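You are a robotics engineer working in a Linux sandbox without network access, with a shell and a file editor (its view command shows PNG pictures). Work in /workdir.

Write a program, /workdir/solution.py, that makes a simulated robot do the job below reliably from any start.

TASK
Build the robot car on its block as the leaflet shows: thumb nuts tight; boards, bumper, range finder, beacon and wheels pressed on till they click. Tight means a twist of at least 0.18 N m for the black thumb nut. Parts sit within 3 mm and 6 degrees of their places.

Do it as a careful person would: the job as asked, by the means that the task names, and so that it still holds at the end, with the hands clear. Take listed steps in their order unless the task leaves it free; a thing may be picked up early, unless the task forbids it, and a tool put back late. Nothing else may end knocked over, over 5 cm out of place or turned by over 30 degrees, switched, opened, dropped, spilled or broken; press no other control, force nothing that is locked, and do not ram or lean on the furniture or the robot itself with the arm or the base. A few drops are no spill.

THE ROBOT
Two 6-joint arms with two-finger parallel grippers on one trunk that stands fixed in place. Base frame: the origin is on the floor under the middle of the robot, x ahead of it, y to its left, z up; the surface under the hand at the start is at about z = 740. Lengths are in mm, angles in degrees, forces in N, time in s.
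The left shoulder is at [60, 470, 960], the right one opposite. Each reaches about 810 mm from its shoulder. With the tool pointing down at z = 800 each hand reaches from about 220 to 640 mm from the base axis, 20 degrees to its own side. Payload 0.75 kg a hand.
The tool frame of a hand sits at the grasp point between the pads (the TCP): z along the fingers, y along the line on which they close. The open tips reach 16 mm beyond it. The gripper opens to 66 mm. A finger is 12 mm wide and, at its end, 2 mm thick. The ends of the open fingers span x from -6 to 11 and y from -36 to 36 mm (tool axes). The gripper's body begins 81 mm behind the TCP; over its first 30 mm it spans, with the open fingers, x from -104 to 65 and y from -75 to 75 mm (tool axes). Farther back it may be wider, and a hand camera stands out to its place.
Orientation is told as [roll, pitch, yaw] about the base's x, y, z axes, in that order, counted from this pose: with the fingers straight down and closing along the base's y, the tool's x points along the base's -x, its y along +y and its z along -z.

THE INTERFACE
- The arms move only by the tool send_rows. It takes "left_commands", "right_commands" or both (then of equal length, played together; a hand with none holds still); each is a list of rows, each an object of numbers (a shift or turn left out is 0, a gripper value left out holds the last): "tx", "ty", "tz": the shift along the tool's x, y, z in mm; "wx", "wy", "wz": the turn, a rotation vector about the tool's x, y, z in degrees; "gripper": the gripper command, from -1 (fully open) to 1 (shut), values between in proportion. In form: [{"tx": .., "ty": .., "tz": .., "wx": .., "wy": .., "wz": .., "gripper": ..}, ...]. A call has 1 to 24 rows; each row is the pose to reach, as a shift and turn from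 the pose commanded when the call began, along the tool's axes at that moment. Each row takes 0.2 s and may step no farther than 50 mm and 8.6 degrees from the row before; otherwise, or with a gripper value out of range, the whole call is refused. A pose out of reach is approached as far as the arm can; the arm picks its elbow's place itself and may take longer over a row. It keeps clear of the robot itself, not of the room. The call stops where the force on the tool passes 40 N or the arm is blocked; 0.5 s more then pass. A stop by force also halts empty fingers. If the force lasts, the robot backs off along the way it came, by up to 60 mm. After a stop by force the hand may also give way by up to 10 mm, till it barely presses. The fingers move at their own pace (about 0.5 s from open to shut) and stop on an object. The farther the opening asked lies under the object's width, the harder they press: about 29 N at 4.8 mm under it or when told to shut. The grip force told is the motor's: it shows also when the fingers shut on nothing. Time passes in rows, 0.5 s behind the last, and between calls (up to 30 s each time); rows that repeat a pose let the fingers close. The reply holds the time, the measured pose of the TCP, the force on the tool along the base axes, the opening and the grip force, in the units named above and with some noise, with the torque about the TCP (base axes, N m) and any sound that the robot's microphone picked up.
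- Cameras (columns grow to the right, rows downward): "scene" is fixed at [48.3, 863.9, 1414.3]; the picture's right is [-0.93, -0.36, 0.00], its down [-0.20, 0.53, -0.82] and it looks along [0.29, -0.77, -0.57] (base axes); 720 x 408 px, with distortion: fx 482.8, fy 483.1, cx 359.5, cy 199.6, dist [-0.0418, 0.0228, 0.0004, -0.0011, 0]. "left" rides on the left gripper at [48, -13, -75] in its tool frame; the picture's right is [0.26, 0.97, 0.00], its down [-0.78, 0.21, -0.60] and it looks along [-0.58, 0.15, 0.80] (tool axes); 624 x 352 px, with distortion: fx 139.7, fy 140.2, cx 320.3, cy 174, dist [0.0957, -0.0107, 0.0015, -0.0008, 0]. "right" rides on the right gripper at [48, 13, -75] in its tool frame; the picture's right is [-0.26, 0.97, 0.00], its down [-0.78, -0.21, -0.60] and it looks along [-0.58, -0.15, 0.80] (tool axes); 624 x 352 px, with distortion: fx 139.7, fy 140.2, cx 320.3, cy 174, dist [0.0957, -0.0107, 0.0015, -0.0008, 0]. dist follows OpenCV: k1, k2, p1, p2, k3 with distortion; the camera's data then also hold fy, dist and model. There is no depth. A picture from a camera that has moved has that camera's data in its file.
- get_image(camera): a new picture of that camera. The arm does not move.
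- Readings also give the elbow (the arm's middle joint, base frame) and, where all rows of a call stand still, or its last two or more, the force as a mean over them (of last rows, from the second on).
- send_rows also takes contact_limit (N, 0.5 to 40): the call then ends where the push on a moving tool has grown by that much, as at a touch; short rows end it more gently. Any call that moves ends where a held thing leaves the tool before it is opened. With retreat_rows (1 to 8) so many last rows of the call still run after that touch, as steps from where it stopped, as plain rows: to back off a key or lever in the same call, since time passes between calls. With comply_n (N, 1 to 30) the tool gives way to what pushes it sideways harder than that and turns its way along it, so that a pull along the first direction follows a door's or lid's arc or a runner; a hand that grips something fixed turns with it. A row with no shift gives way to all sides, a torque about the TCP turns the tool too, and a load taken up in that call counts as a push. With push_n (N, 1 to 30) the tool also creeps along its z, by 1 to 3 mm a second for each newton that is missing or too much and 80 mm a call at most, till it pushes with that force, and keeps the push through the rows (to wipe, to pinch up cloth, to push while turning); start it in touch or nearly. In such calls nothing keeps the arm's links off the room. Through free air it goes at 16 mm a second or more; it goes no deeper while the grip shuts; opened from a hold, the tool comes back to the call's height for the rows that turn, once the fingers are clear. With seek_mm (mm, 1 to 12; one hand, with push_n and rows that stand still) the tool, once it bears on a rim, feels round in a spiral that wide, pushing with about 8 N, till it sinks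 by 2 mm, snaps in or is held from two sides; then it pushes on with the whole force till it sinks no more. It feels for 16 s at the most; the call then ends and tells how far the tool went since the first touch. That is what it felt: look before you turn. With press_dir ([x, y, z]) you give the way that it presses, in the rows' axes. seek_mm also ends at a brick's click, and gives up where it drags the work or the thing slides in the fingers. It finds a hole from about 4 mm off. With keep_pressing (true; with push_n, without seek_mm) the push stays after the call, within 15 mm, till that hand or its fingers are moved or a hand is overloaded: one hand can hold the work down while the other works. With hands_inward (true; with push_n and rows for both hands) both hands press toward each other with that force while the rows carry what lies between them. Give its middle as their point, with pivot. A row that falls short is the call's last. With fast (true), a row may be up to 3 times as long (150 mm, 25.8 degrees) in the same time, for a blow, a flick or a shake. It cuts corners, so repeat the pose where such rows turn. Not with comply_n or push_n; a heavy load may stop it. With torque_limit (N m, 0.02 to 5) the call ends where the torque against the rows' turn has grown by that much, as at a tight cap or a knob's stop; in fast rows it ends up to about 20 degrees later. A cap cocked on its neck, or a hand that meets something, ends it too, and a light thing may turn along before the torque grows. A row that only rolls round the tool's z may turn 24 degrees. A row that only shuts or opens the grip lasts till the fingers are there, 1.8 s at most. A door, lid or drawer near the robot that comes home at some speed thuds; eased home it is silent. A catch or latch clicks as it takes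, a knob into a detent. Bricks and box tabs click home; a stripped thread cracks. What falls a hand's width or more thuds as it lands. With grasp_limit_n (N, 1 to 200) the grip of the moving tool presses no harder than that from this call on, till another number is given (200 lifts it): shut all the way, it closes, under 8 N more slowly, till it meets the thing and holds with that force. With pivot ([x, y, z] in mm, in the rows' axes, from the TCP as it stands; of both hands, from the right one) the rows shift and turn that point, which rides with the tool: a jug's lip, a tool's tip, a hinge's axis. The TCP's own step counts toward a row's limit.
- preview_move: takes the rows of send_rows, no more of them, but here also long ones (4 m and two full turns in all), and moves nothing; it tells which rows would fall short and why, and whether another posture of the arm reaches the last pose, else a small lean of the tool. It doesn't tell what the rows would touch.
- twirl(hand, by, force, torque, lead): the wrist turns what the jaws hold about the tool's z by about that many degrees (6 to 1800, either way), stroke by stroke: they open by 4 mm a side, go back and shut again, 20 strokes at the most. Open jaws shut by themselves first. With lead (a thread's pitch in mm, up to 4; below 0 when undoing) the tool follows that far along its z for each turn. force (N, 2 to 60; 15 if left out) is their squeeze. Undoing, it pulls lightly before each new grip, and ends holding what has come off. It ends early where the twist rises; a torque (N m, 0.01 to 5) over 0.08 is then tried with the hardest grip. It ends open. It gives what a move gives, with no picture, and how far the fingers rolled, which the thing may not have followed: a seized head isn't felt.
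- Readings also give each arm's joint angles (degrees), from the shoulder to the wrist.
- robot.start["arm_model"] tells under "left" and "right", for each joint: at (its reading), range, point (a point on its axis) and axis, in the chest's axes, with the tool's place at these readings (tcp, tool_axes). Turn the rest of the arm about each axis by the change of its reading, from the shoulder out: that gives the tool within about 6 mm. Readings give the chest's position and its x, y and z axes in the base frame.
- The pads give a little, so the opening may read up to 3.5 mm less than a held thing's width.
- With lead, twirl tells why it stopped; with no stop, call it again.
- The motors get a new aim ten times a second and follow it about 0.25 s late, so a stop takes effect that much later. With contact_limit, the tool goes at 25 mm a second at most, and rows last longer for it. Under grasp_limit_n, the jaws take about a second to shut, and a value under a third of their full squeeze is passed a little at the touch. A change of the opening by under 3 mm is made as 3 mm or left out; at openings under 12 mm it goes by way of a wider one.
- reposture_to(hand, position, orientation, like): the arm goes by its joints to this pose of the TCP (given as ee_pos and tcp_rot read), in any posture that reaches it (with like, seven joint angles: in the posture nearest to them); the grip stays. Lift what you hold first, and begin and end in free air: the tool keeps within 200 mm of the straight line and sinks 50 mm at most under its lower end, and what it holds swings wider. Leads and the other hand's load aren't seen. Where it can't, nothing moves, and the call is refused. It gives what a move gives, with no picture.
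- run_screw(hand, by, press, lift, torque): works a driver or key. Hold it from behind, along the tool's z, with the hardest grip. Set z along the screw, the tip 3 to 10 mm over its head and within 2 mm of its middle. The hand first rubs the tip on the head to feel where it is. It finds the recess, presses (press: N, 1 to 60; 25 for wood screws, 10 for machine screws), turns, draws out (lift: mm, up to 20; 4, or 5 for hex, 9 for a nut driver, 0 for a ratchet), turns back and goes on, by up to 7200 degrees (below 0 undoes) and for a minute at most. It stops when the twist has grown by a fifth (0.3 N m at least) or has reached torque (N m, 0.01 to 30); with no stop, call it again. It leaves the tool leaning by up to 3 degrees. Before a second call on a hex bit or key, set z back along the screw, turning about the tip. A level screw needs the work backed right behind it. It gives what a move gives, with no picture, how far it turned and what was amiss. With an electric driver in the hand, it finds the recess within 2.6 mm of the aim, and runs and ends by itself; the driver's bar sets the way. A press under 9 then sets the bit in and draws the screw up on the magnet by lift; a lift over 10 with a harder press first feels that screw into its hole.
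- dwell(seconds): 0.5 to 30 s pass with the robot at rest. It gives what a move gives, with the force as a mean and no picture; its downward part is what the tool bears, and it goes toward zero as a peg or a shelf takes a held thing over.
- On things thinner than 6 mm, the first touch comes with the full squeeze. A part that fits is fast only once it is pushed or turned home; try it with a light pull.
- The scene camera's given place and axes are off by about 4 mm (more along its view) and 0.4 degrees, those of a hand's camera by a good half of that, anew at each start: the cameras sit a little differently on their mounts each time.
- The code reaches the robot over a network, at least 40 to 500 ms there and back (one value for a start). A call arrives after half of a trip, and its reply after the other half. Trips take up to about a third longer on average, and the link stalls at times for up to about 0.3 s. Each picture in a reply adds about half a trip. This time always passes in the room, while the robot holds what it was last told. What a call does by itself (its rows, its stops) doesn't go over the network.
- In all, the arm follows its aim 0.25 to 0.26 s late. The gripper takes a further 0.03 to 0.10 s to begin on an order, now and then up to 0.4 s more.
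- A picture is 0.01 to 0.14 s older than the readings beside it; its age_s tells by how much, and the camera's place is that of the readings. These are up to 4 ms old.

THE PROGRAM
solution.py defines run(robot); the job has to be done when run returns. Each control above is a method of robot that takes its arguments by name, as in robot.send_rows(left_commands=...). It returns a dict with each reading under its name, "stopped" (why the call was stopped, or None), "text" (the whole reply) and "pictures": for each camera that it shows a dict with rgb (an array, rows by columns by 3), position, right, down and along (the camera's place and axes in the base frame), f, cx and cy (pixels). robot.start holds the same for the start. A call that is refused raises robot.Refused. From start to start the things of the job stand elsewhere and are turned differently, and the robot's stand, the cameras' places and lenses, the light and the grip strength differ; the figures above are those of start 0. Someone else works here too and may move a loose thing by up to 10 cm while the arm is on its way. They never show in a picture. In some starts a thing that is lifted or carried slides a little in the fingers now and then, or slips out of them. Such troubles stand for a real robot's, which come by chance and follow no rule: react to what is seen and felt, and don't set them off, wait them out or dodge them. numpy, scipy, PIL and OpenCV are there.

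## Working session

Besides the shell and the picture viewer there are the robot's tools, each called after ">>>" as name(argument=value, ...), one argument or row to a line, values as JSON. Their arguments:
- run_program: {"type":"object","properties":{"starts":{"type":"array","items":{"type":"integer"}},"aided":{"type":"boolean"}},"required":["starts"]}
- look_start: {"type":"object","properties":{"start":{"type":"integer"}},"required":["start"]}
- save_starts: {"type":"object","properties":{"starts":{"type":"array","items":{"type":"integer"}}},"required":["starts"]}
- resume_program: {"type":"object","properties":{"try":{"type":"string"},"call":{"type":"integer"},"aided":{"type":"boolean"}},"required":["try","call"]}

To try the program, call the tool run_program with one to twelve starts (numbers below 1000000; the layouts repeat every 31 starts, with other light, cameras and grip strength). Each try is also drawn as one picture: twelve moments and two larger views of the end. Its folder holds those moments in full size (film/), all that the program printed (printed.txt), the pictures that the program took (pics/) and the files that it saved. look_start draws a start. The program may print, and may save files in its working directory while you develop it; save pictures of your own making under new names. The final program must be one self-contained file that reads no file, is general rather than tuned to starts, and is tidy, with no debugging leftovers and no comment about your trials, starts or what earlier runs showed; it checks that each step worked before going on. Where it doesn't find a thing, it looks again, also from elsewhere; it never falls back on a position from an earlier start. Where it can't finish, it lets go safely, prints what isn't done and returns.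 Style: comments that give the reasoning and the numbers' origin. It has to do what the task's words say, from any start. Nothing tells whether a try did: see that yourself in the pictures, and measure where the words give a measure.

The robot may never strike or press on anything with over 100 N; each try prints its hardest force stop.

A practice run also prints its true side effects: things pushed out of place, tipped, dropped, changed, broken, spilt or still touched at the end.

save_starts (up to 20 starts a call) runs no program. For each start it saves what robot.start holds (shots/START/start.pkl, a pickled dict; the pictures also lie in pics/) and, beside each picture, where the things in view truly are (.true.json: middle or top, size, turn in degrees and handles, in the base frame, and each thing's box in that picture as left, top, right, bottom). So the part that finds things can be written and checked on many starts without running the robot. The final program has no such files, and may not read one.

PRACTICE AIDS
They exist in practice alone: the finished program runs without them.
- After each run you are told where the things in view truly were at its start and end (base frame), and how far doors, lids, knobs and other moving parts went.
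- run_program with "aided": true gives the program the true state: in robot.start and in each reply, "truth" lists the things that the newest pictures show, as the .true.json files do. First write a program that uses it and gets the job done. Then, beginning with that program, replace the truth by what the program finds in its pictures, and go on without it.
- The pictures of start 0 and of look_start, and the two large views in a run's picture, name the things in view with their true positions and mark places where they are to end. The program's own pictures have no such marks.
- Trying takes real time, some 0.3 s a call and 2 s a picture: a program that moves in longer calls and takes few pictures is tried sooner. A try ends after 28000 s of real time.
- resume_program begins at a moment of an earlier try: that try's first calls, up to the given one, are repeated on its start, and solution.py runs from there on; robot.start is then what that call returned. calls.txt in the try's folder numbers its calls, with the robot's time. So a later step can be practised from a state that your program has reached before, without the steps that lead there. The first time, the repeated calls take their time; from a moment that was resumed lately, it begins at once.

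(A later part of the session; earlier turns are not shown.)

```bash
cd /workdir && cat src/e_arm.py src/f_kit.py
```

```text
# ----------------------------------------------------------------------------------------------
# An arm. Its joints are: waist, shoulder, elbow, forearm roll, wrist pitch, tool roll.
# ----------------------------------------------------------------------------------------------

SHOULDERS = {"left": np.array([60.0, 470.0, 960.0]), "right": np.array([60.0, -470.0, 960.0])}
UPPER_ARM, FOREARM, HAND, BEND = 305.85, 300.0, 199.7, 11.23      # from robot.start["arm_model"]
DOWN = np.diag([-1.0, 1.0, -1.0])                                 # the tool at roll, pitch, yaw 0
# Just inside the joints' ranges. The elbow also keeps off the stretched arm and the wrist pitch off
# zero, where the robot would be free to flip the posture.
LOWEST, HIGHEST = np.array([-170, -95, 24, -168, 20, -168]), np.array([170, 69.5, 170, 168, 120, 168])
JOINT_PACE = np.array([7, 4.5, 8, 12, 12, 16])      # degrees a row; faster moves trip the force stop
ROW_SHIFT, ROW_TURN, MOST_ROWS = 45.0, 7.7, 24      # 90 % of what a row may step
# By how many degrees each joint usually trails its aim, measured in free air: by its sag, and by
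# its friction against the way it went. At the shoulder both grow with the arm's reach.
LAG = np.array([[0, 0.11], [-1.3, 0.91], [-0.36, 0.36], [0, 0.26], [-0.05, 0.17], [0, 0.2]])
LAG_SPREAD = np.array([[0.02, 0.02], [0.12, 0.08], [0.08, 0.08], [0.15, 0.07], [0.12, 0.05], [0.08, 0.06]])
SCATTER = np.array([0.45, 0.45, 0.45, 0.12, 0.12, 0.12])      # of where the tool comes to rest
STIFFNESS = np.array([43, 265, 227, 10.4, 37, 10.4])          # N m per radian
FULLY_OPEN = 66.0
PLATFORM = (182, 878)       # x and z of its front edge, with the room that preview_move asks for


def links(side, q):
    """A point on each joint's axis, the axes, and the tool's pose."""
    waist = turn(Z * q[0])
    upper, fore = waist @ turn(Y * (q[1] + BEND)), waist @ turn(Y * (q[1] + q[2]))
    rolled = fore @ turn(Z * q[3])
    R = rolled @ turn(Y * q[4]) @ turn(Z * q[5])
    shoulder = SHOULDERS[side]
    elbow = shoulder + UPPER_ARM * upper[:, 2]
    wrist = elbow + FOREARM * fore[:, 2]
    return (np.array([shoulder, shoulder, elbow, wrist, wrist, wrist]),
            np.array([Z, waist[:, 1], waist[:, 1], fore[:, 2], rolled[:, 1], R[:, 2]]),
            pose(wrist + HAND * R[:, 2], R))


def forward(side, q):
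    return links(side, q)[2]


def backward(side, T):
    """The joint angles of a tool pose, or of an array of them, with the elbow up."""
    x, y, z = np.moveaxis(T[..., :3, 3] - HAND * T[..., :3, 2] - SHOULDERS[side], -1, 0)
    elbow = np.arccos(np.clip((x * x + y * y + z * z - UPPER_ARM ** 2 - FOREARM ** 2) / (2 * UPPER_ARM * FOREARM), -1, 1))
    upper = np.arctan2(np.hypot(x, y), z) - np.arctan2(FOREARM * np.sin(elbow), UPPER_ARM + FOREARM * np.cos(elbow))
    waist = np.arctan2(y, x)
    cw, sw, cp, sp = np.cos(waist), np.sin(waist), np.cos(upper + elbow), np.sin(upper + elbow)
    under, beside, along = (np.stack(v, -1) for v in ((cw * cp, sw * cp, -sp), (-sw, cw, 0 * cw), (cw * sp, sw * sp, cp)))
    tool = np.einsum("...i,...ij->j...", along, T[..., :3, :3])
    roll = np.arctan2((beside * T[..., :3, 2]).sum(-1), (under * T[..., :3, 2]).sum(-1))
    q = np.stack([waist, upper, elbow, roll, np.arccos(np.clip(tool[2], -1, 1)), np.arctan2(tool[1], -tool[0])], -1)
    return np.degrees(q) + (0, -BEND, BEND, 0, 0, 0)


def twists(side, q):
    """The six-step of the tool per degree of each joint, as columns."""
    points, axes, T = links(side, q)
    return np.r_[(np.radians(np.cross(axes, T[:3, 3] - points)) @ T[:3, :3]).T, (axes @ T[:3, :3]).T]


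def leaning(side, position, lean=0.0, spin=0.0):
    """A tool pose whose fingers point down and, by lean, away from the shoulder."""
    away = heading(np.array(position) - SHOULDERS[side])
    return pose(position, turn(Z * away) @ turn(Y * -lean) @ DOWN @ turn(Z * spin))


def camera_pose(picture):
    u, _, v = np.linalg.svd(np.array([picture["right"], picture["down"], picture["along"]], float).T)
    return pose(picture["position"], u @ v)


class Arm:
    """Moves the true tool, not the one that the motors tell of.

    A Kalman filter learns the difference from every picture. Its state is: an offset of each
    joint, a shift of the base, a fixed step at the tool (the camera's mount) and a step that only
    holds near the present posture. A second filter learns each joint's sag and friction, so that
    a move can be aimed beyond its goal by just what the joint will stay behind.
    """

    LOCAL = np.array([0.4, 0.4, 0.4, 0.1, 0.1, 0.1])      # what joint offsets leave unexplained
    UNKNOWN = np.r_[[4, 2, 2, 2, 2, 2], [30, 30, 6], [1, 1, 1, 0.3, 0.3, 0.3], LOCAL]

    def __init__(self, robot, side):
        self.robot, self.side = robot, side
        self.forget()
        self.lag, self.lag_covariance = LAG.ravel().copy(), np.diag(LAG_SPREAD.ravel() ** 2)
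        self.tool = Node("tool", np.eye(4))
        self.fingers = [Node("finger", np.eye(4), finger_model(s), self.tool) for s in SIDES]
        self.q, self.balance, self.blur, self.clicks = None, np.ones(3), 1.1, 0
        self.read(robot.start)
        self.aim, self.held = self.q.copy(), None
        self.told_mount = inverse(forward(side, self.q)) @ camera_pose(robot.start["pictures"][side])
        self.camera = Node("camera", self.told_mount, parent=self.tool)

    # What the readings mean.

    def forget(self):
        self.error, self.covariance = np.zeros(21), np.diag(self.UNKNOWN ** 2)

    def true_pose(self, q):
        e = self.error
        return shifted(forward(self.side, q + e[:6]), e[6:9]) @ step(e[9:15] + e[15:])

    def joints(self, T):
        """The readings at which the true tool has the pose T."""
        e = self.error
        return backward(self.side, pose(-e[6:9]) @ T @ inverse(step(e[9:15] + e[15:]))) - e[:6]

    def reaches(self, T, margin=0.0):
        q = self.joints(T)
        return np.all((q > LOWEST + margin) & (q < HIGHEST - margin), -1)

    def over_platform(self, q, points):
        """How far these points of the tool keep from the arms' platform, as the robot reckons it."""
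        return (apply(forward(self.side, q), points)[:, ::2] - PLATFORM).max(1).min()

    def listen(self, reply):
        self.clicks += any(line.startswith("heard") and "snap" in line for line in reply["text"].splitlines())
        return reply

    def read(self, reply):
        angles = Rotation.from_euler("xyz", reply[self.side + "_tcp_rot"], degrees=True)
        self.reply, self.width = self.listen(reply), reply[self.side + "_grip_width"]
        self.stand(backward(self.side, pose(reply[self.side + "_ee_pos"], angles.as_matrix() @ DOWN)), self.width)

    def stand(self, q, width):
        """Put the nodes where they are at these readings. The local error fades over 40 degrees."""
        if self.q is not None:
            kept = np.r_[np.ones(15), np.full(6, np.exp(-norm(q - self.q) / 40))]
            self.error *= kept
            self.covariance = self.covariance * np.outer(kept, kept) + np.diag((1 - kept ** 2) * self.UNKNOWN ** 2)
        self.q, self.tool.T = q, self.true_pose(q)
        for s, finger in zip(SIDES, self.fingers):
            finger.T = flat(0, s * width / 2, 0)

    def look(self):
        picture = self.listen(self.robot.get_image(camera=self.side))["pictures"][self.side]
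        self.stand(backward(self.side, camera_pose(picture) @ inverse(self.told_mount)), self.width)
        return picture

    def view(self, picture=None):
        return View(picture or self.look(), self.camera, self.balance, self.blur)

    def sight(self, view, nodes, free, wanted, reaches=(6, 3), guess=None):
        """Fit a picture with the tool free too, and learn from where the tool turns out to be."""
        before = self.true_pose(self.q)
        J = np.c_[twists(self.side, self.q + self.error[:6]), np.r_[before[:3, :3].T, np.zeros((3, 3))],
                  np.eye(6), np.eye(6)]
        S = J @ self.covariance @ J.T
        self.tool.expected, self.tool.covariance = before, S
        self.tool.T = before if guess is None else guess
        agreement = fit([view], nodes, [self.tool] + free, wanted, reaches)
        gain = self.covariance @ J.T @ np.linalg.inv(S)
        self.covariance = self.covariance - gain @ (S - self.tool.covariance) @ gain.T
        for _ in range(3):
            self.error = self.error + gain @ step_of(inverse(self.true_pose(self.q)) @ self.tool.T)
        return agreement

    # Moving.

    def anchor(self):
        """Make the commanded pose known again: rows count from it, and no reading tells it."""
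        self.aim = self.q + self.trailing(self.q, np.zeros(6)) @ self.lag
        T = forward(self.side, self.aim)
        angles = Rotation.from_matrix(T[:3, :3] @ DOWN).as_euler("xyz", degrees=True)
        self.read(self.robot.reposture_to(hand=self.side, position=T[:3, 3].tolist(), orientation=angles.tolist(),
                                          like=list(map(float, self.reply[self.side + "_joint angles"]))))

    def rows(self, a, b):
        """How many rows the tool needs between two sets of joint angles."""
        six = step_of(inverse(forward(self.side, a)) @ forward(self.side, b))
        return max(norm(six[:3]) / ROW_SHIFT, norm(six[3:]) / ROW_TURN)

    def send(self, aims, width=None, **options):
        """Send joint aims as rows, in halves where they are too long. Returns why the robot stopped, or None."""
        aims = [q for a, b in zip([self.aim, *aims], aims)
                for q in ([(a + b) / 2, b] if self.rows(a, b) > 1.07 else [b])]
        for first in range(0, len(aims), MOST_ROWS):
            part, origin = aims[first:first + MOST_ROWS], inverse(forward(self.side, self.aim))
            rows = [dict(zip(("tx", "ty", "tz", "wx", "wy", "wz"), step_of(origin @ forward(self.side, q)).tolist()))
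                    for q in part]
            if width is not None:
                for row in rows:
                    row["gripper"] = float(np.clip(1 - 2 * width / FULLY_OPEN, -1, 1))
            self.read(self.robot.send_rows(**{self.side + "_commands": rows}, **options))
            self.aim = np.array(part[-1])
            if stopped := self.reply["stopped"] or ("out of reach" if "out of reach" in self.reply["text"] else None):
                self.anchor()
                return stopped
        return None

    def follow(self, path, pace=1.0, width=None, free=True, **options):
        """Run through a list of joint readings, easing in and out. In free air, learn from the end."""
        path = np.array(path)
        if (path[-1] < LOWEST - 4).any() or (path[-1] > HIGHEST + (4, 0.7, 4, 4, 4, 4)).any():
            return "out of reach"
        rows = [max(self.rows(a, b), *np.abs(b - a) / JOINT_PACE, 1e-6) for a, b in zip(path, path[1:])]
        times = np.r_[0, np.cumsum(rows)] / (0.9 * pace)
        count = int(np.ceil(times[-1] + min(2.5, 1.5 * times[-1])))
        speed = np.minimum(3, np.minimum(np.arange(1, count + 1), np.arange(count, 0, -1)))
        at = np.cumsum(speed) / speed.sum() * times[-1]
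        aims, last, way = [] if width is None else [self.aim], self.q, np.zeros(6)      # the jaws move first
        ahead = self.aim - self.q
        for q in np.array([np.interp(at, times, joint) for joint in path.T]).T:
            moves = np.abs(q - last) > 0.04
            way = np.where(moves, np.sign(q - last), way)
            ahead = np.where(moves, self.trailing(q, way) @ self.lag, ahead)
            last = np.where(moves, q, last)
            aims.append(np.minimum(last + ahead, HIGHEST + (6, 0.3, 6, 6, 5, 6)))
        travel = norm((path[-1] - path[0])[:5])
        self.lag_covariance += np.diag((LAG_SPREAD * (1, 0.4)).ravel() ** 2) * (0.01 + travel / 100)
        stopped = self.send(aims + aims[-1:], width, **options)
        if free and not stopped:
            self.learn_lag(way)
        return stopped

    def learn_lag(self, way):
        """Each joint that has moved now trails its aim by its sag and half its dead band."""
        moved = np.nonzero(way)[0]
        H = self.trailing(self.q, way)[moved]
        to_joints = np.linalg.inv(twists(self.side, self.q))[moved] * SCATTER
        S = H @ self.lag_covariance @ H.T + to_joints @ to_joints.T + np.eye(len(moved)) * 0.06 ** 2
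        gain = self.lag_covariance @ H.T @ np.linalg.inv(S)
        surprise = (self.aim - self.q)[moved] - H @ self.lag
        if surprise @ np.linalg.solve(S, surprise) < 25:          # else something was touched
            self.lag += gain @ surprise
            self.lag_covariance -= gain @ H @ self.lag_covariance

    def trailing(self, q, way):
        """The matrix that turns the lag's twelve numbers into degrees at each joint."""
        points, _, T = links(self.side, q)
        masses = np.array([points[2], points[3], T[:3, 3] - 130 * T[:3, 2]]) - points[0]
        lever = (masses @ turn(Z * q[0])[:, 0]) @ (0.6, 0.55, 1.0) / 1000      # 1 near the full reach
        rows = np.c_[np.ones(6), way]
        rows[1] *= lever, 0.17 + 0.83 * lever
        return block_diag(*rows)

    def motions(self, q, point):
        """The shift of a point of the room that rides with the tool, and the turn, per degree of each joint."""
        points, axes, _ = links(self.side, q + self.error[:6])
        return np.r_[np.radians(np.cross(axes, point - self.error[6:9] - points)).T, axes.T]

    def bearing(self, q, point, force):
        """How far beyond q the joints have to aim for the tool to push with a force at a point."""
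        return np.degrees(np.degrees(self.motions(q, point)[:3].T @ force / 1000) / STIFFNESS)

    def arc(self, goal, start=None):
        """The path on which all joints turn evenly."""
        return np.linspace(self.q if start is None else self.joints(start), self.joints(goal), 16)

    def line(self, goal, start=None):
        """The path on which the tool goes straight."""
        start = self.true_pose(self.q) if start is None else start
        six = step_of(inverse(start) @ goal)
        return np.array([self.joints(start @ step(six * share)) for share in np.linspace(0, 1, 12)])

    def miss(self, goal, point=(0, 0, 0)):
        """How far a point of the tool is from where it would be at the goal, in the room's axes."""
        return apply(goal, point) - apply(self.tool.T, point)

    def settle(self, goal, tolerance=(0.3, 0.3, 0.6), point=(0, 0, 0), tries=6, free=True):
        for _ in range(tries):
            if norm(self.miss(goal, point) / tolerance) < 1 and norm(turn_of(inverse(goal) @ self.tool.T)) < 0.7:
                return True
            if self.follow(self.line(goal), 0.4, free=free):
                return False
        return norm(self.miss(goal, point) / tolerance) < 1

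    def grip(self, width, **options):
        return self.send([self.aim], width, **options)


# ----------------------------------------------------------------------------------------------
# The parts: their places in the car and where they can be gripped.
# ----------------------------------------------------------------------------------------------

CHASSIS_TOP = 783.8
DECK_TOP = 44.5
ON_BACK = turn(Y * -90)
PINCH = np.array([2.6, 0.0, 14.0])      # the middle of the fingertips' faces, in the tool's axes


class Grip:
    """A pose of the tool in a part's frame, the width held there and the opening to come with."""

    def __init__(self, T, width, spare, cost):
        self.T, self.width, self.opening, self.cost = T, width, min(width + spare, FULLY_OPEN), cost


def pinches(axis, width, places, spare=14.0, cost=0.0):
    """All grips that close along an axis on one of these places; the first place is the best."""
    grips = []
    for place, y, angle in itertools.product(places, (axis, -axis), range(0, 360, 6)):
        z = turn(axis * angle) @ (Y if axis[2] else Z)
        R = np.c_[np.cross(y, z), y, z]
        grips.append(Grip(pose(place - R @ PINCH, R), width, spare, cost + 0.04 * norm(np.subtract(place, places[0]))))
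    return grips


class Part(Node):
    """seat is its place on the chassis, and entry how far out of that it meets its guides or stud.
    It looks the same every period degrees about its axis (0: it is round). push is the most that it
    gets to make it click. lying is how it is turned when it lies on the table as it came."""

    def __init__(self, name, solids, seat, entry, grips, period=360, axis=Z, push=0, lying=np.eye(3)):
        super().__init__(name, np.eye(4), solids)
        self.seat, self.entry, self.grips, self.period, self.axis = flat(*seat), entry, grips, period, axis
        self.push, self.lying = push, lying
        self.out = axis if axis[2] else axis * np.sign(seat[1])      # the way in which it would come off
        self.skin = surface(solids, 90)
        self.size = np.sqrt(self.skin[3] * len(self.skin[0]))
        self.found = self.fitted = False
        self.raised = 0.0

    def resting(self, R):
        """Its pose when it lies on the table, turned by R, with its middle over the origin."""
        return pose((*-(R @ self.middle)[:2], TABLE_TOP + self.raised - (self.corners @ R[2]).min()), R)

    def twins(self, T):
        return [T @ pose(R=turn(self.axis * angle)) for angle in range(0, 360, self.period or 12)]

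    def off(self, T):
        """By how many mm and degrees it is off a pose."""
        here = self.world()
        if not self.period:
            angle = np.degrees(np.arccos(min((here[:3, :3] @ self.axis) @ (T[:3, :3] @ self.axis), 1)))
        else:
            angle = min(norm(turn_of(inverse(twin) @ here)) for twin in self.twins(T))
        return norm(self.centre() - apply(T, self.middle)), angle

    def rests(self):
        """The turns in which it can lie: as it came, and on each face of its hull from which it takes
        a tilt of 10 degrees to topple it. Those that look alike count once."""
        hull, weight, rests = ConvexHull(self.corners), self.skin[0].mean(0), [self.lying]
        for *down, offset in np.unique(hull.equations.round(2), axis=0):
            R = Rotation.align_vectors(-Z, down)[0].as_matrix()
            points = (self.corners - weight) @ R.T
            sole = ConvexHull(points[points[:, 2] < points[:, 2].min() + 0.6, :2], qhull_options="QJ")
            steady = -sole.equations[:, 2].max() > -points[:, 2].min() * np.tan(np.radians(10))
            if steady and all(T[2, :3] @ R[2] < 0.97 for rest in rests for T in self.twins(pose(R=rest))):
                rests.append(R)
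        return rests


def spread(xs, ys, zs):
    return list(itertools.product(xs, ys, zs))


def kit():
    """In the leaflet's order."""
    motor = pinches(Y, 18.2, [(4, 0, 14), (9, 0, 16)]) + pinches(Z, 21.6, [(6, 0, 11)], cost=1)
    nut = pinches(Y, 25.4, [(0, 0, 10)])
    wheel = pinches(Y, 25.4, [(0, 0, 27), (0, 0, 29.5)])
    # The deck is wider than the jaws. They take the range finder's guides, which lie nearly in line
    # with its weight, and as low down as the lean allows: the guides are only 5 mm high.
    # The camera has to be on the outer side, or the deck would hide the car from it.
    deck = [grip for grip in pinches(X, 22.1, spread([-102.55], (13.2, -13.2), (7.1, 7.7, 8.3, 8.9)), spare=8)
            if grip.T[1, 0] * apply(grip.T, PINCH)[1] > 0]
    for grip in deck:
        grip.cost = apply(grip.T, PINCH)[2] - 7.1
    return [
        Part("left motor", motor_model(1), (57.65, 42, 0), 8, motor),
        Part("right motor", motor_model(-1), (57.65, -42, 0), 8, motor),
        Part("cell pack", cells_model(), (5, 0, 0), 9, pinches(X, 29.6, spread([0], (0, 10, -10), [17]))
             + pinches(Y, 57.8, [(0, 0, 17)], cost=1) + pinches(Z, 29.6, [(0, 0, 15)], cost=1), 180),
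        Part("motor clamp", clamp_model(), (75, 0, 17), 40,
             pinches(X, 22.4, spread([0], (0, 12, -12, 24, -24), (5.5, 7))), 180),
        Part("bumper", bumper_model(), (-102, 0, 0), 5, pinches(X, 17.5, spread([-2], (0, 12, -12), [13]))
             + pinches(Z, 19.8, [(0, 0, 10)], cost=1), push=33),
        Part("driver board", driver_model(), (-41, 0, 0), 6, pinches(X, 43, spread([0], [0], (4, 5.5)))
             + pinches(Y, 43, spread([0], [0], (4, 5.5))), push=25),
        Part("long spacer", spacer_model(40), (-75, 0, 0), 57, pinches(Y, 15.6, [(0, 0, 28), (0, 0, 20)]), 0),
        Part("short spacer", spacer_model(13), (75, 0, 27), 30, pinches(Y, 15.6, [(0, 0, 7.5)]), 0),
        Part("deck", deck_model(), (0, 0, 40), 17, deck),
        Part("front nut", nut_model(), (-75, 0, DECK_TOP), 12.5, nut, 0),
        Part("rear nut", nut_model(), (75, 0, DECK_TOP), 12.5, nut, 0),
        Part("controller board", controller_model(), (27.2, 0, DECK_TOP), 5,
             pinches(X, 60.6, spread([0], (0, 10, -10, 20, -20), (4.5, 6))), push=21),
        Part("breadboard", breadboard_model(), (-35.85, 0, DECK_TOP), 5,
             pinches(X, 44, spread([0], (0, 6, -6, 12, -12), (5.5, 7))), push=25),
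        Part("battery", battery_model(), (101.15, 0, DECK_TOP), 18, pinches(Y, 26, [(0, 0, 32), (0, 0, 25), (0, 0, 39)])
             + pinches(X, 17, [(0, 0, 32), (0, 0, 25)]), 180),
        Part("beacon", beacon_model(), (-74.8, -30, DECK_TOP), 5, pinches(Y, 16.2, [(0, 0, 20)]), 0,
             push=17, lying=ON_BACK),
        Part("range finder", finder_model(), (-104.05, 0, DECK_TOP), 5, pinches(Y, 44.8, [(2, 0, 18.2)]),
             push=21, lying=ON_BACK),
        Part("left wheel", wheel_model(), (78.7, 70, 11), 7, wheel, 0, Y, push=17),
        Part("right wheel", wheel_model(), (78.7, -70, 11), 7, wheel, 0, Y, push=17)]
```

```bash
cd /workdir && cat src/g_bench.py src/h_plan.py
```

```text
# ----------------------------------------------------------------------------------------------
# The bench: calibrating both arms on the chassis and finding the parts.
# ----------------------------------------------------------------------------------------------

# Poses of the right hand as (place, lean, spin); the left hand mirrors them. From the overview the
# middle of the table shows clear of the fingers; the survey's views together cover its own half.
PARKED = ((280, -470, 1000), 0, 0)
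OVERVIEW = ((400, -110, 975), 28, -55)
SURVEY = (((520, -200, 930), 0, -120), ((440, -440, 930), 0, -100), ((300, -220, 930), 0, 0),
          ((280, -120, 930), 0, 60), ((560, -80, 930), 35, 120), ((600, -360, 930), 35, 120),
          ((440, -400, 930), 20, 120))
TABLE_AREA = (200, 800), (-580, 580)       # y from the chassis, which stands in the table's middle
AGREES = 0.2            # edges of the right model agree by 0.3 to 0.8, those of a wrong one by about 0.1
ON_TABLE = (6, 6, 0.3, 0.2, 0.2, 8)        # how a thing found on the table may be off: in x, y and yaw


class Failed(Exception):
    """A step didn't work, for the reason given."""


def station(side, place, lean, spin):
    mirror = 1 if side == "right" else -1
    return leaning(side, np.multiply(place, (1, mirror, 1)), lean, spin * mirror)


class Bench:
    """What is known of the room. Its frame is the base's as the first arm reads it over the chassis."""

    def __init__(self, robot):
        self.arms = [Arm(robot, side) for side in ("right", "left")]
        self.table = Node("table", np.eye(4), [box((190, 920), (-620, 620), (700, TABLE_TOP), TABLE)])
        self.chassis = Node("chassis", np.eye(4), chassis_model())
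        self.block = Node("block", np.eye(4), block_model(), self.chassis)
        self.studs = Node("studs", np.eye(4), stud_model(), self.chassis)
        self.leaflet = Node("leaflet", np.eye(4), leaflet_model())
        self.fixed = [self.table]
        self.unseen = [Node("shanks", np.eye(4), [rod((s * 75, 0), 3.1, (0, 44), LIGHT) for s in SIDES], self.chassis)]
        self.parts = kit()
        self.deck, self.stand = self.part("deck"), Node("stand", np.eye(4), stand_model())
        self.deck.raised = -self.stand.low[2]

    def part(self, name):
        return next(p for p in self.parts if p.name == name)

    def known(self):
        return self.fixed + [p for p in self.parts if p.found]

    def car(self):
        return [self.block, self.chassis] + [p for p in self.parts if p.fitted]

    def viewpoint(self, arm, target, away, spin):
        """The most upright pose from which the target shows just clear of the fingertips."""
        for lean in range(0, 60, 5):
            R = leaning(arm.side, target, lean, spin)[:3, :3]
            T = pose(target - R @ (35, 0, away), R)
            if arm.reaches(T, 3):
                return T
        return None

    def adapt(self, arm, picture):
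        """Learn a camera's colour cast from the table, and its mount and blur from the fingers."""
        e = Evidence(arm.view(picture), [self.table], arm.fingers)
        index, shows = e.pixels(apply(inverse(e.view.camera.T), lattice((300, 640), (-400, 400), 10) + Z * TABLE_TOP))
        arm.balance = arm.balance * TABLE / np.median(e.view.image.reshape(-1, 3)[index[shows]], 0)
        view, across = arm.view(picture), range(-6, 7, 2)
        arm.camera.expect((4, 4, 6, 0.05, 0.05, 0.05))
        snap(view, arm.fingers, arm.fingers, arm.camera,
             np.array(list(itertools.product(across, across, range(-12, 13, 2), [0], [0], [0])), float), 24)
        fit([view], arm.fingers, [arm.camera], arm.fingers, (12, 8, 5, 3))

        def likeness(blur):
            view.blur = blur
            best = np.sort(Edges(view, arm.fingers, arm.fingers, 2).correlation.max(1))
            return best[-len(best) // 3:].mean()

        arm.blur = max((0.7, 0.9, 1.2, 1.5, 1.9), key=likeness)

    def sight_car(self, arm, view, reaches=(6, 3), guess=None):
        agreement = arm.sight(view, self.known() + arm.fingers, [], self.car(), reaches, guess)
        return agreement[self.chassis][0]

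    def calibrate(self, arm):
        """Find the chassis, then look at it in different postures to part the joints' offsets."""
        place, lean, spin = OVERVIEW
        for shift in ((0, 0, 0), (-40, 30, 20), (40, -30, 0)):
            arm.follow(arm.arc(station(arm.side, np.add(place, shift), lean, spin)), width=FULLY_OPEN)
            picture = arm.look()
            self.adapt(arm, picture)
            view = arm.view(picture)
            score, T = search([Evidence(view, [self.table], arm.fingers)], surface(self.chassis.solids, 300),
                              [flat(0, 0, CHASSIS_TOP)], range(-12, 13, 6), lattice((420, 640), (-170, 170), 6))
            if T is None:
                continue
            if self.chassis not in self.fixed:
                self.chassis.T, self.table.T = flat(*T[:3, 3]), flat(0, T[1, 3], 0)
                self.fixed += [self.block, self.chassis, self.studs]
            # First by its outline alone: from far off, one guide would be taken for the next.
            outline = [self.block, Node("plate", np.eye(4), self.chassis.solids[:2], self.chassis)]
            arm.sight(view, [self.table] + outline + arm.fingers, [], outline, (20, 20, 14, 10, 6),
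                      self.chassis.T @ inverse(T) @ arm.tool.T)
            arm.covariance = np.diag(arm.UNKNOWN ** 2)      # that step was too long to be linear
            agreement = self.sight_car(arm, view, (6, 4, 3))
            note("chassis", arm.side, score, step_of(T), agreement, arm.error[:9], arm.blur)
            if agreement > 0.25:
                break
            arm.forget()
        else:
            raise Failed("the chassis wasn't found")
        if arm is self.arms[0]:                # the search's coarse place needn't stay in the frame
            self.chassis.T = shifted(self.chassis.T, -arm.error[6:9] * (1, 1, 0))
            arm.error[6:8] = 0
            arm.stand(arm.q, arm.width)
        evidence = [Evidence(view, self.known(), arm.fingers)]
        across = wrap(heading(self.chassis.T[:3, 3] - SHOULDERS[arm.side]) + 90, 180)
        for spin in (-across, 180 - across):
            T = self.viewpoint(arm, self.chassis.T[:3, 3], 130, wrap(spin))
            if T is not None:
                evidence.append(self.glance(arm, T, (10, 6, 3)))
        return evidence

    def glance(self, arm, T=None, reaches=(5, 3)):
        if T is not None:
            arm.follow(arm.arc(T), width=FULLY_OPEN)
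        view, before = arm.view(), arm.tool.T
        agreement = self.sight_car(arm, view, reaches)
        note("glance", arm.side, agreement, step_of(inverse(before) @ arm.tool.T))
        return Evidence(view, self.known(), arm.fingers)

    def park(self, arm):
        arm.follow(arm.arc(station(arm.side, *PARKED)))

    def survey(self):
        evidence = []
        for arm in self.arms:
            arm.anchor()
        self.park(self.arms[1])
        for arm in self.arms:
            evidence += self.calibrate(arm)
            evidence += [self.glance(arm, station(arm.side, *s)) for s in SURVEY]
            self.park(arm)
        return evidence

    def fit_on_table(self, node, T, evidence, reaches=(5, 3), count=3):
        """Put a thing where a search saw it and fit it to the nearest pictures that show it."""
        node.T, node.parent = T, None
        middle = apply(T, node.middle)
        showing = [e.view for e in evidence if e.pixels(apply(inverse(e.view.camera.T), middle))[1]]
        views = sorted(showing, key=lambda view: norm(view.camera.T[:3, 3] - middle))[:count]
        node.expect(ON_TABLE, pose(middle))
        return fit(views, [n for n in self.known() if n is not node] + [node], [node], [node], reaches)[node][0]

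    def explain(self, node, evidence):
        for e in evidence:
            e.explain(self.known(), e.view.window([node], 4))

    def find_leaflet(self, evidence):
        """Its lower edge is a line with bare table before it and at its ends, and none behind it."""
        cells = lattice((540, 900), (-540, 540), 6)
        odd = oddness(evidence, cells + Z * (TABLE_TOP + 2)).reshape(61, -1)
        behind = lattice((6, 30), (-204, 204), 12)
        bare = np.vstack([lattice((-18, -6), (-204, 204), 12), lattice((0, 12), (-246, -222), 6),
                          lattice((0, 12), (222, 246), 6)])
        shifts, best = lattice((620, 800), (-240, 240), 6), (0.3, None)
        for yaw in range(-24, 25, 2):
            at = [((shifts[:, None] + apply(flat(0, 0, 0, yaw), p) - cells[0]) / 6 + 0.5).astype(int) for p in (behind, bare)]
            inside, outside = (odd[i[..., 0].clip(0, 60), i[..., 1]].mean(1) for i in at)
            k = (inside - outside).argmax()
            best = max(best, (inside[k] - outside[k], flat(*shifts[k, :2], TABLE_TOP, yaw)), key=lambda b: b[0])
        if best[1] is not None:
            agreement = self.fit_on_table(self.leaflet, best[1], evidence, (10, 6, 4), 5)
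            note("leaflet", best[0], agreement, step_of(best[1]), step_of(self.leaflet.T))
            self.fixed.append(self.leaflet)
            self.explain(self.leaflet, evidence)

    def guess(self, part, evidence, shifts, R):
        """Search for a part that lies turned by R; returns its score and pose."""
        period = part.period if abs((R @ part.axis)[2]) > 0.9 else 360
        return search(evidence, part.skin, [part.resting(R)], range(0, period or 1, 15), shifts)

    def judge(self, part, T, evidence):
        """Fit a guess, and the same turned end for end. Returns the better one's agreement and pose.

        A wheel's two sides look alike from above, so it is taken to face as it did.
        """
        faced, middle, fits = part.T[:3, :3] @ Y, pose(apply(T, part.middle)), []
        for start in (T, middle @ flat(0, 0, 0, 180) @ inverse(middle) @ T):
            if part.axis[2] or start[:3, 1] @ faced > -0.01:
                fits.append((self.fit_on_table(part, start, evidence), part.T))
        return max(fits, key=lambda f: f[0])

    def find_all(self, evidence):
        """What explains the most comes first, so that no small part is seen in a corner of a big one."""
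        self.find_leaflet(evidence)
        shifts = {part: lattice(*TABLE_AREA, 5) + Y * self.chassis.T[1, 3] for part in self.parts}
        guesses, tries = {}, dict.fromkeys(self.parts, 4)
        while wanted := [p for p in self.parts if not p.found and tries[p]]:
            for part in wanted:
                if part not in guesses:
                    guesses[part] = self.guess(part, evidence, shifts[part], part.lying)
            part = max(wanted, key=lambda p: (guesses[p][0] - 0.15) * p.size)
            score, T = guesses.pop(part)
            if T is None:
                tries[part] = 0
                continue
            tries[part] -= 1
            part.T = np.eye(4)
            agreement, part.T = self.judge(part, T, evidence)
            note("find", part.name, score, agreement, part.centre().round(), round(heading(part.T[:3, 0])))
            if agreement > AGREES:
                part.found = True
                self.explain(part, evidence)
                guesses = {p: g for p, g in guesses.items() if g[1] is None
                           or norm(apply(g[1], p.middle) - part.centre()) > (p.size + part.size) / 2}
            else:
                shifts[part] = shifts[part][np.linalg.norm((shifts[part] - apply(T, part.middle))[:, :2], axis=1) > 20]
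        left, right = self.part("left motor"), self.part("right motor")
        if left.found and right.found and left.centre()[1] < right.centre()[1]:      # each lies on its own side
            left.T, right.T = right.T, left.T
        left, right = self.part("left wheel"), self.part("right wheel")
        if left.found and right.found and left.centre()[1] < right.centre()[1]:
            left.T, right.T = right.T, left.T
        if self.deck.found:
            self.stand.T = self.deck.T.copy()
            self.fixed.append(self.stand)


# ----------------------------------------------------------------------------------------------
# Planning: which hand takes a part how, and where it is set down if one grip can't do it all.
# ----------------------------------------------------------------------------------------------

def finger_points(s):
    """Points on a finger: rings round the wedge, close together at its tip, and some on the rest."""
    wedge, *rest = finger_model(s)
    tip, waist = wedge.corners[[0, 1, 3, 2]], wedge.corners[[4, 5, 7, 6]]
    rings = [tip + (waist - tip) * share for share in (0, 0.05, 0.1, 0.17, 0.25, 0.35, 0.47, 0.6, 0.8, 1)]
    return np.vstack([ring + (np.roll(ring, 1, 0) - ring) * share for ring in rings for share in (0, 1 / 3, 2 / 3)]
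                     + [surface(rest, 60)[0]] + [solid.corners for solid in rest])


# The rail, the hand camera, the housing opposite it and the wrist, within the span that the task tells.
BODY = [box((-25, 25), (-75, 75), (-111, -81), DARK), box((25, 66), (-30, 30), (-111, -70), DARK),
        box((-104, -25), (-35, 35), (-135, -90), DARK), box((-35, 35), (-35, 35), (-240, -111), DARK)]
FINGER_POINTS = [finger_points(s) for s in SIDES]
BODY_POINTS = np.vstack([surface(BODY, 200)[0]] + [solid.corners for solid in BODY])
STEEPEST = 62.0         # degrees from upright; beyond it the rail meets the table
RELEASE = 5.0           # mm that the jaws open to let go
LIFT, HOVER = 22.0, 14.0    # mm that a part is lifted off the table, and held over its entry
NUT_PLAY = 6.0          # mm that the jaws open to go back round a nut
NUT_TRAVEL = 6.0        # mm over the deck at which a nut's thread takes; its pitch is 1 mm
STANDOFF = 45.0         # mm from which the hand looks at a thing and comes in


def hand_points(opening):
    """The hand's outside, and the room each point needs: more, the farther it is from the tips."""
    points = np.vstack([p + Y * s * opening / 2 for s, p in zip(SIDES, FINGER_POINTS)] + [BODY_POINTS])
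    return points, np.minimum(0.06 * (16 - points[:, 2]), 7)


def clearance(obstacles, points, margins=0.0, enough=15.0):
    """The least room between these points and the obstacles, beyond the margins."""
    margins, least = np.broadcast_to(margins, len(points)), enough
    for node in obstacles:
        p = apply(inverse(node.world()), points)
        near = np.maximum(node.low - p, p - node.high).max(1) - margins < least
        if near.any():
            least = min(least, (distance(node.solids, p[near]) - margins[near]).min())
    return least


def backed(T, by):
    return T @ flat(0, 0, -by)


def strain(arm, tools, rise):
    """How awkward it is for an arm to take these poses and to rise from them; inf if it can't.
    Near the stretched arm a millimetre takes degrees of the shoulder, which has the most friction."""
    raised = tools.copy()
    raised[..., 2, 3] += rise
    q = arm.joints(np.array([tools, raised]))
    lean = np.degrees(np.arccos(np.clip(-tools[..., 2, 2], -1, 1)))
    room = np.minimum(q - LOWEST, HIGHEST - q).min((0, -1))
    cost = ((lean / 45) ** 2 + (q[0, ..., 5] / 250) ** 2 + 5 / (np.abs(room) + 1)
            + 4 * np.exp((LOWEST[2] - q[..., 2].min(0)) / 12))
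    return np.where((lean < STEEPEST) & (room > 1.2), cost, np.inf)


class Leg:
    """One hand carries a part, held by a grip, from one pose to another."""

    def __init__(self, arm, grip, start, end, last, cost):
        self.arm, self.grip, self.start, self.end, self.last, self.cost = arm, grip, start, end, last, cost


def cheapest(arms, part, stops, goals, obstacles):
    """The first leg of the cheapest chain of up to three from where the part is to one of the goals.

    cost holds a row for each pose of the part and a column for each hand and grip. Room for the
    hand is dear to work out, so it is only added where the cheapest chain passes.
    """
    starts = part.twins(part.world())
    poses = np.array(starts + stops + goals)
    kind = np.repeat([0, 1, 2], [len(starts), len(stops), len(goals)])
    tools = poses[:, None] @ np.array([grip.T for grip in part.grips])
    outline = hand_points(30)[0]
    outline = outline[ConvexHull(outline).vertices]
    above = (tools[..., 2, :3] @ outline.T).min(-1) + tools[..., 2, 3] > TABLE_TOP
    rise = np.where(kind == 2, part.entry + HOVER, LIFT)[:, None]
    cost = np.hstack([np.where(above, strain(arm, tools, rise), np.inf) + [grip.cost for grip in part.grips]
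                      for arm in arms])
    checked = np.zeros(tools.shape[:2], bool)
    ghost = Node("ghost", np.eye(4), part.solids)
    while True:
        total, trail, best = np.where(kind == 0, 0.0, np.inf), [], (np.inf, 0, 0)
        for depth in range(3 if stops else 1):
            taken = total[:, None] + cost
            left = taken.min(0) + cost + 3                       # each leg is a risk of its own
            trail.append((taken.argmin(0), left.argmin(1)))
            total = left.min(1)
            end = np.where(kind == 2, total, np.inf).argmin()
            best = min(best, (total[end] if kind[end] == 2 else np.inf, depth, end))
            total[kind != 1] = np.inf
        if not np.isfinite(best[0]):
            return None
        chain, end = [], best[2]
        for came_from, held_by in trail[best[1]::-1]:
            chain.append((came_from[held_by[end]], held_by[end], end))
            end = chain[-1][0]
        fresh = {(row, column % len(part.grips)) for a, column, b in chain for row in (a, b)
                 if not checked[row, column % len(part.grips)]}
        if not fresh:
            a, column, b = chain[-1]
            arm, grip = divmod(column, len(part.grips))
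            return Leg(arms[arm], part.grips[grip], poses[a], poses[b], kind[b] == 2, best[0])
        for row, k in fresh:
            grip, ghost.T = part.grips[k], poses[row]
            points, margins = hand_points(min(grip.opening, grip.width + RELEASE) if kind[row] == 2 else grip.opening)
            swept = np.vstack([apply(backed(tools[row, k], by), points) for by in (0, 20, STANDOFF)])
            aside = part.out * (1, 1, 0) * RELEASE * (kind[row] == 2)    # a wheel is let go before it is home
            room = clearance(obstacles, swept + aside, np.tile(margins, 3), 4.0)
            own = clearance([ghost], swept, 0.0, 4.0)
            cost[row, k::len(part.grips)] += np.inf if min(room, own) < 0.3 else 0.25 * (4 - room) + max(1.5 - own, 0)
            for i, arm in enumerate(arms):
                if arm.over_platform(arm.joints(tools[row, k]), np.vstack([points, points - Z * STANDOFF])) < 3:
                    cost[row, k + i * len(part.grips)] = np.inf
            checked[row, k] = True


def free_spots(part, obstacles, count=3):
    """Places on the table, near both arms, with room for the part and the fingers round it."""
    radius = norm((part.high - part.low)) / 2 + 12
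    ring = np.array([(*p, TABLE_TOP + z) for r in np.arange(5, radius + 8, 8) for p in circle((0, 0), r, 24) for z in (4, 22)])
    places = lattice((270, 450), (-195, 195), 15)
    worth = np.array([clearance(obstacles, ring + place, 0.0, 40.0) for place in places])
    worth = np.where(worth > 0, worth - 0.12 * np.linalg.norm(places - (330, 0, 0), axis=1), -np.inf)
    spots = []
    while len(spots) < count and np.isfinite(worth.max()):
        spots.append(places[worth.argmax()])
        worth[np.linalg.norm(places - spots[-1], axis=1) < 60] = -np.inf
    return spots


def plan(arms, part, seat, obstacles):
    """The next leg of a part's way to its seat. obstacles[0] is the table."""
    leg = cheapest(arms, part, [], part.twins(seat), obstacles)
    if leg is None or leg.cost > 9.5:                            # two legs cost 9 or so at best
        rests = [part.world()[:3, :3]] + ([np.eye(3)] if part.world()[2, 2] < 0.7 and part.axis[2] else [])
        stops = [flat(*spot, yaw) @ shifted(part.resting(R), -Z * part.raised) for spot in free_spots(part, obstacles[1:])
                 for R in rests for yaw in range(0, 360, 15)]
        leg = cheapest(arms, part, stops, part.twins(seat), obstacles)
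    if leg is None:
        raise Failed(f"no grip on the {part.name} has room")
    return leg


def stroke(arms, nut, seat, obstacles):
    """The hand, the grip and the yaws with which a nut on its stud can be turned farthest at a time.

    A hand that has to lean to reach the nut swings round it on a cone.
    """
    yaws, best = np.arange(0, -720, -4), (0, None)
    turns = np.array([seat @ flat(0, 0, 0, yaw) for yaw in yaws])
    points, margins = hand_points(nut.grips[0].width + NUT_PLAY)
    for grip in sorted((g for g in nut.grips if g.T[2, 2] < -0.5 and g.T[1, 1] > 0), key=lambda g: g.T[2, 2]):
        tools = turns @ grip.T
        for arm in arms:
            good = strain(arm, tools, NUT_TRAVEL + 6) < 3.2
            if min(good.sum() * 2, 300) <= best[0]:
                continue
            room = [ok and clearance(obstacles, apply(T, points), margins, 1.0) >= 1
                    for ok, T in zip(good[:90], tools)]
            good &= np.tile(room, 2)
            joined = good[1:] & good[:-1] & (np.abs(np.diff(arm.joints(tools), axis=0)).max(1) < 15)
            ends = np.nonzero(np.diff(np.r_[0, joined, 0]))[0].reshape(-1, 2)
            for first, last in ends:
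                spare = max(last - first - 75, 0) // 2
                run = yaws[first + spare:last + 1 - spare]
                best = max(best, (min(run[0] - run[-1], 300), (arm, grip, run)), key=lambda b: b[0])
    return best[1]
```

```bash
cd /workdir && cat src/i_move.py
```

```text
# ----------------------------------------------------------------------------------------------
# Handling: taking a part up, carrying it and letting it go.
# ----------------------------------------------------------------------------------------------

ROOM = 20.0             # mm kept from everything on a long move; the joints trail by up to half of it
IN_GRIP = (0.7, 0.4, 0.5, 0.5, 2, 0.7)     # how a part may sit off in the jaws: it can pivot about y
SLIDES = np.array(list(itertools.product(np.arange(-9, 9.1, 1.5), [0], np.arange(-6, 12.1, 1.5), [0], range(-15, 16, 3), [0])))
MOVED = 125.0           # mm round its place in which a part is looked for first: it may be moved by 100


class Handler(Bench):

    def obstacles(self, but=None):
        return [node for node in self.known() + self.unseen if node is not but]

    def use(self, arm):
        """Make room for this arm."""
        for other in self.arms:
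            if other is not arm and norm(other.tool.T[:3, 3] - station(other.side, *PARKED)[:3, 3]) > 60:
                self.travel(other, station(other.side, *PARKED))

    def travel(self, arm, goal, width=None):
        """Go to a pose by the lowest arc that keeps clear; the shoulder lifts it in the middle."""
        points = hand_points(max(arm.width, width or 0))[0][::2]
        if arm.held:
            points = np.vstack([points, apply(arm.held.T, np.vstack([arm.held.corners, arm.held.skin[0]]))])
        obstacles, t = self.obstacles(arm.held), np.linspace(0, 1, 25)
        best = (-np.inf, None)
        for lift in (0, 2, 4, 7, 10, 14, 20, 28):
            wait = min(lift / 30, 0.2)
            path = arm.q + np.outer(np.clip((t - wait) / (1 - 2 * wait), 0, 1), arm.joints(goal) - arm.q)
            path[:, 1] -= lift * np.minimum(1, np.minimum(t, 1 - t) / 0.3)
            swept = np.array([apply(arm.true_pose(q), points) for q in path])
            room = np.array([min(clearance(obstacles, p, 0.0, ROOM), arm.over_platform(q, points) + 8)
                             for p, q in zip(swept, path)])
            near_ends = [room[k] - 2 + 0.15 * np.linalg.norm(swept[:, 0] - swept[k, 0], axis=1) for k in (0, -1)]
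            best = max(best, ((room - np.minimum(ROOM, np.minimum(*near_ends))).min(), path), key=lambda b: b[0])
            if best[0] >= 0:
                break
        note("travel", arm.side, best[0], arm.tool.T[:3, 3].round(), goal[:3, 3].round()) if best[0] < 0 else None
        self.check(arm, arm.follow(best[1], width=width))

    def check(self, arm, stopped):
        if arm.held and arm.width < 5:
            raise Failed(f"the {arm.held.name} fell out of the jaws")
        if stopped:
            raise Failed(f"the {arm.side} arm was stopped ({stopped})")

    def go(self, arm, goal, pace=0.4, free=True):
        self.check(arm, arm.follow(arm.line(goal), pace, free=free))

    # Looking.

    def scene(self, arm, part):
        return [node for node in self.known() if node is not part] + [part] + arm.fingers

    def inspect(self, arm, part, reaches=(6, 3), view=None):
        """Fit the tool and this part to a picture. Returns how well the part agrees."""
        view = view or arm.view()
        wanted = [node for node in self.car() + [self.studs] if node is not part] + [part]
        before, was = arm.tool.T, part.T  # dev
        agreement = arm.sight(view, self.scene(arm, part), [part], wanted, reaches)
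        debug(self, arm, view, self.scene(arm, part), part, agreement, before, was)
        return agreement[part][0]

    def around(self, place, radius):
        cells = lattice((-radius, radius), (-radius, radius), 4)
        return cells[np.linalg.norm(cells, axis=1) <= radius] + (*place[:2], 0)

    def still_there(self, arm, part, view):
        """Whether no other place near by suits the part clearly better than the one remembered."""
        evidence = [Evidence(view, [node for node in self.known() if node is not part], arm.fingers)]
        remembered, middle = part.T, part.centre()
        stayed = self.fit_on_table(part, remembered, evidence, (12, 6, 3))
        there = part.T
        score, T = self.guess(part, evidence, self.around(middle, MOVED), remembered[:3, :3])
        moved, part.T = (0, there) if T is None else self.judge(part, T, evidence)
        shift, angle = part.off(there)
        note("there?", part.name, stayed, "else", score, moved, shift, angle)
        part.T = there
        return stayed > AGREES / 2 and (moved < max(AGREES, 1.25 * stayed) or (shift < 4 and angle < 10))

    def look_for(self, part):
        """Look from above round the place where a part was last, then over the whole table. It may
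        have fallen over, but is rather taken to lie as it came."""
        last, part.found, evidence = part.centre() * (1, 1, 0) + Z * TABLE_TOP, False, []
        part.attach(None)
        faced = part.T
        near = [(arm, self.viewpoint(arm, last, 190, spin)) for arm in sorted(
            self.arms, key=lambda a: norm(SHOULDERS[a.side] - last)) for spin in (-110, 0, 110)]
        everywhere = [(arm, station(arm.side, *s)) for arm in self.arms for s in SURVEY]
        for stops, shifts in (([n for n in near if n[1] is not None][:3], self.around(last, 1.5 * MOVED)),
                              (everywhere, lattice(*TABLE_AREA, 5) + Y * self.chassis.T[1, 3])):
            for arm, T in stops:
                self.use(arm)
                self.travel(arm, T, FULLY_OPEN)
                evidence.append(self.glance(arm))
            best = (AGREES, None)
            for k, R in enumerate(part.rests()):
                places = shifts
                for _ in range(3):
                    score, T = self.guess(part, evidence, places, R)
                    if T is None:
                        break
                    part.T = faced
                    agreement, fitted = self.judge(part, T, evidence)
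                    note("seek", part.name, k, score, agreement, apply(fitted, part.middle).round())
                    best = max(best, (agreement * (0.85 if k else 1), fitted), key=lambda b: b[0])
                    places = places[np.linalg.norm((places - apply(T, part.middle))[:, :2], axis=1) > 20]
            if best[1] is not None:
                part.T, part.found = best[1], True
                return
        part.T = faced
        raise Failed(f"the {part.name} can't be found")

    def watch(self, arm, share=1.0):
        """See how the held part sits in the jaws, and whether it has slid in them."""
        part, view, pinch = arm.held, arm.view(), arm.tool.T @ pose(PINCH)
        nodes, was = self.scene(arm, part), part.T
        part.expect(IN_GRIP, pinch)
        still = fit([view], nodes, [part], [part], (5, 3))[part][0]
        part.T = was
        snap(view, nodes, [part], part, SLIDES @ adjoint(inverse(part.world()) @ pinch).T, 28)
        part.expect(np.multiply(IN_GRIP, (3, 1, 3, 1, 3, 1)), pinch)
        slid = fit([view], nodes, [part], [part], (8, 5, 3))[part][0]
        if slid < 1.3 * still + 0.05:
            part.T = was
        else:
            note("SLID", part.name, still, slid, step_of(inverse(pose(PINCH)) @ part.T @ inverse(was) @ pose(PINCH)))
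            share = 1.0
        part.expect(np.multiply(IN_GRIP, share), pinch)
        if self.inspect(arm, part, (5, 3), view) < AGREES / 2:
            raise Failed(f"the {part.name} doesn't show where it should be in the jaws")

    # Gripping and letting go.

    def pick(self, part, leg):
        arm, grip, hold, part.T = leg.arm, leg.grip, leg.grip.T, leg.start
        self.use(arm)
        self.travel(arm, backed(part.T @ hold, STANDOFF), grip.opening)
        view = arm.view()
        if not self.still_there(arm, part, view):
            raise Failed(f"the {part.name} isn't where it was")
        part.expect(ON_TABLE, pose(part.centre()))
        agreement = self.inspect(arm, part, view=view)
        self.go(arm, backed(part.T @ hold, 16))
        part.expect((1.5, 1.5, 0.3, 0.2, 0.2, 2), pose(part.centre()))
        if self.inspect(arm, part) < 0.35 * agreement:
            raise Failed(f"the {part.name} isn't where it was")
        arm.settle(backed(part.T @ hold, 16), (1, 1, 3), PINCH, 3)
        arm.settle(part.T @ hold, (1.2, 1.2, 1.0), PINCH, 4)
        note("gripping", part.name, arm.miss(part.T @ hold, PINCH))
        if part is self.deck:                 # the tips go down on it, to get all the height of the guides
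            self.go(arm, shifted(part.T @ hold, -Z * 3), 0.2, free=False)
        arm.grip(0)
        note("width", arm.width, grip.width)
        if abs(arm.width + 1.7 - grip.width) > 4:
            raise Failed(f"the jaws didn't get the {part.name}")
        # The jaws have centred it and turned it square to themselves.
        six = step_of(inverse(arm.tool.T) @ part.T @ hold) * (1, 0, 1, 0, 1, 0)
        part.T, part.parent, arm.held = step(six) @ inverse(hold), arm.tool, part
        self.go(arm, shifted(arm.tool.T, Z * LIFT))
        self.watch(arm)

    def holding(self, arm, T):
        """The tool's pose at which the held part has the pose T."""
        return T @ inverse(arm.held.T)

    def has_room(self, arm, T):
        """Whether the hand can put the part there as it really holds it."""
        tool = self.holding(arm, T)
        room = clearance(self.obstacles(arm.held), apply(tool, hand_points(arm.width)[0]))
        note("room", room) if room < 0.5 else None
        return arm.reaches(tool, -0.5) and room > -1.5

    def let_go(self, arm, opening, parent=None):
        part, arm.held = arm.held, None
        part.attach(parent)
        arm.grip(opening)
        self.go(arm, backed(arm.tool.T, STANDOFF))

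    def set_down(self, arm, T):
        part = arm.held
        self.travel(arm, self.holding(arm, shifted(T, Z * LIFT)))
        self.watch(arm)
        self.go(arm, self.holding(arm, shifted(T, -Z * 1.5)), 0.25, free=False)
        self.let_go(arm, arm.width + 14)
        part.T = T
        part.expect(ON_TABLE, pose(part.centre()))
        self.inspect(arm, part, (8, 5, 3))
```

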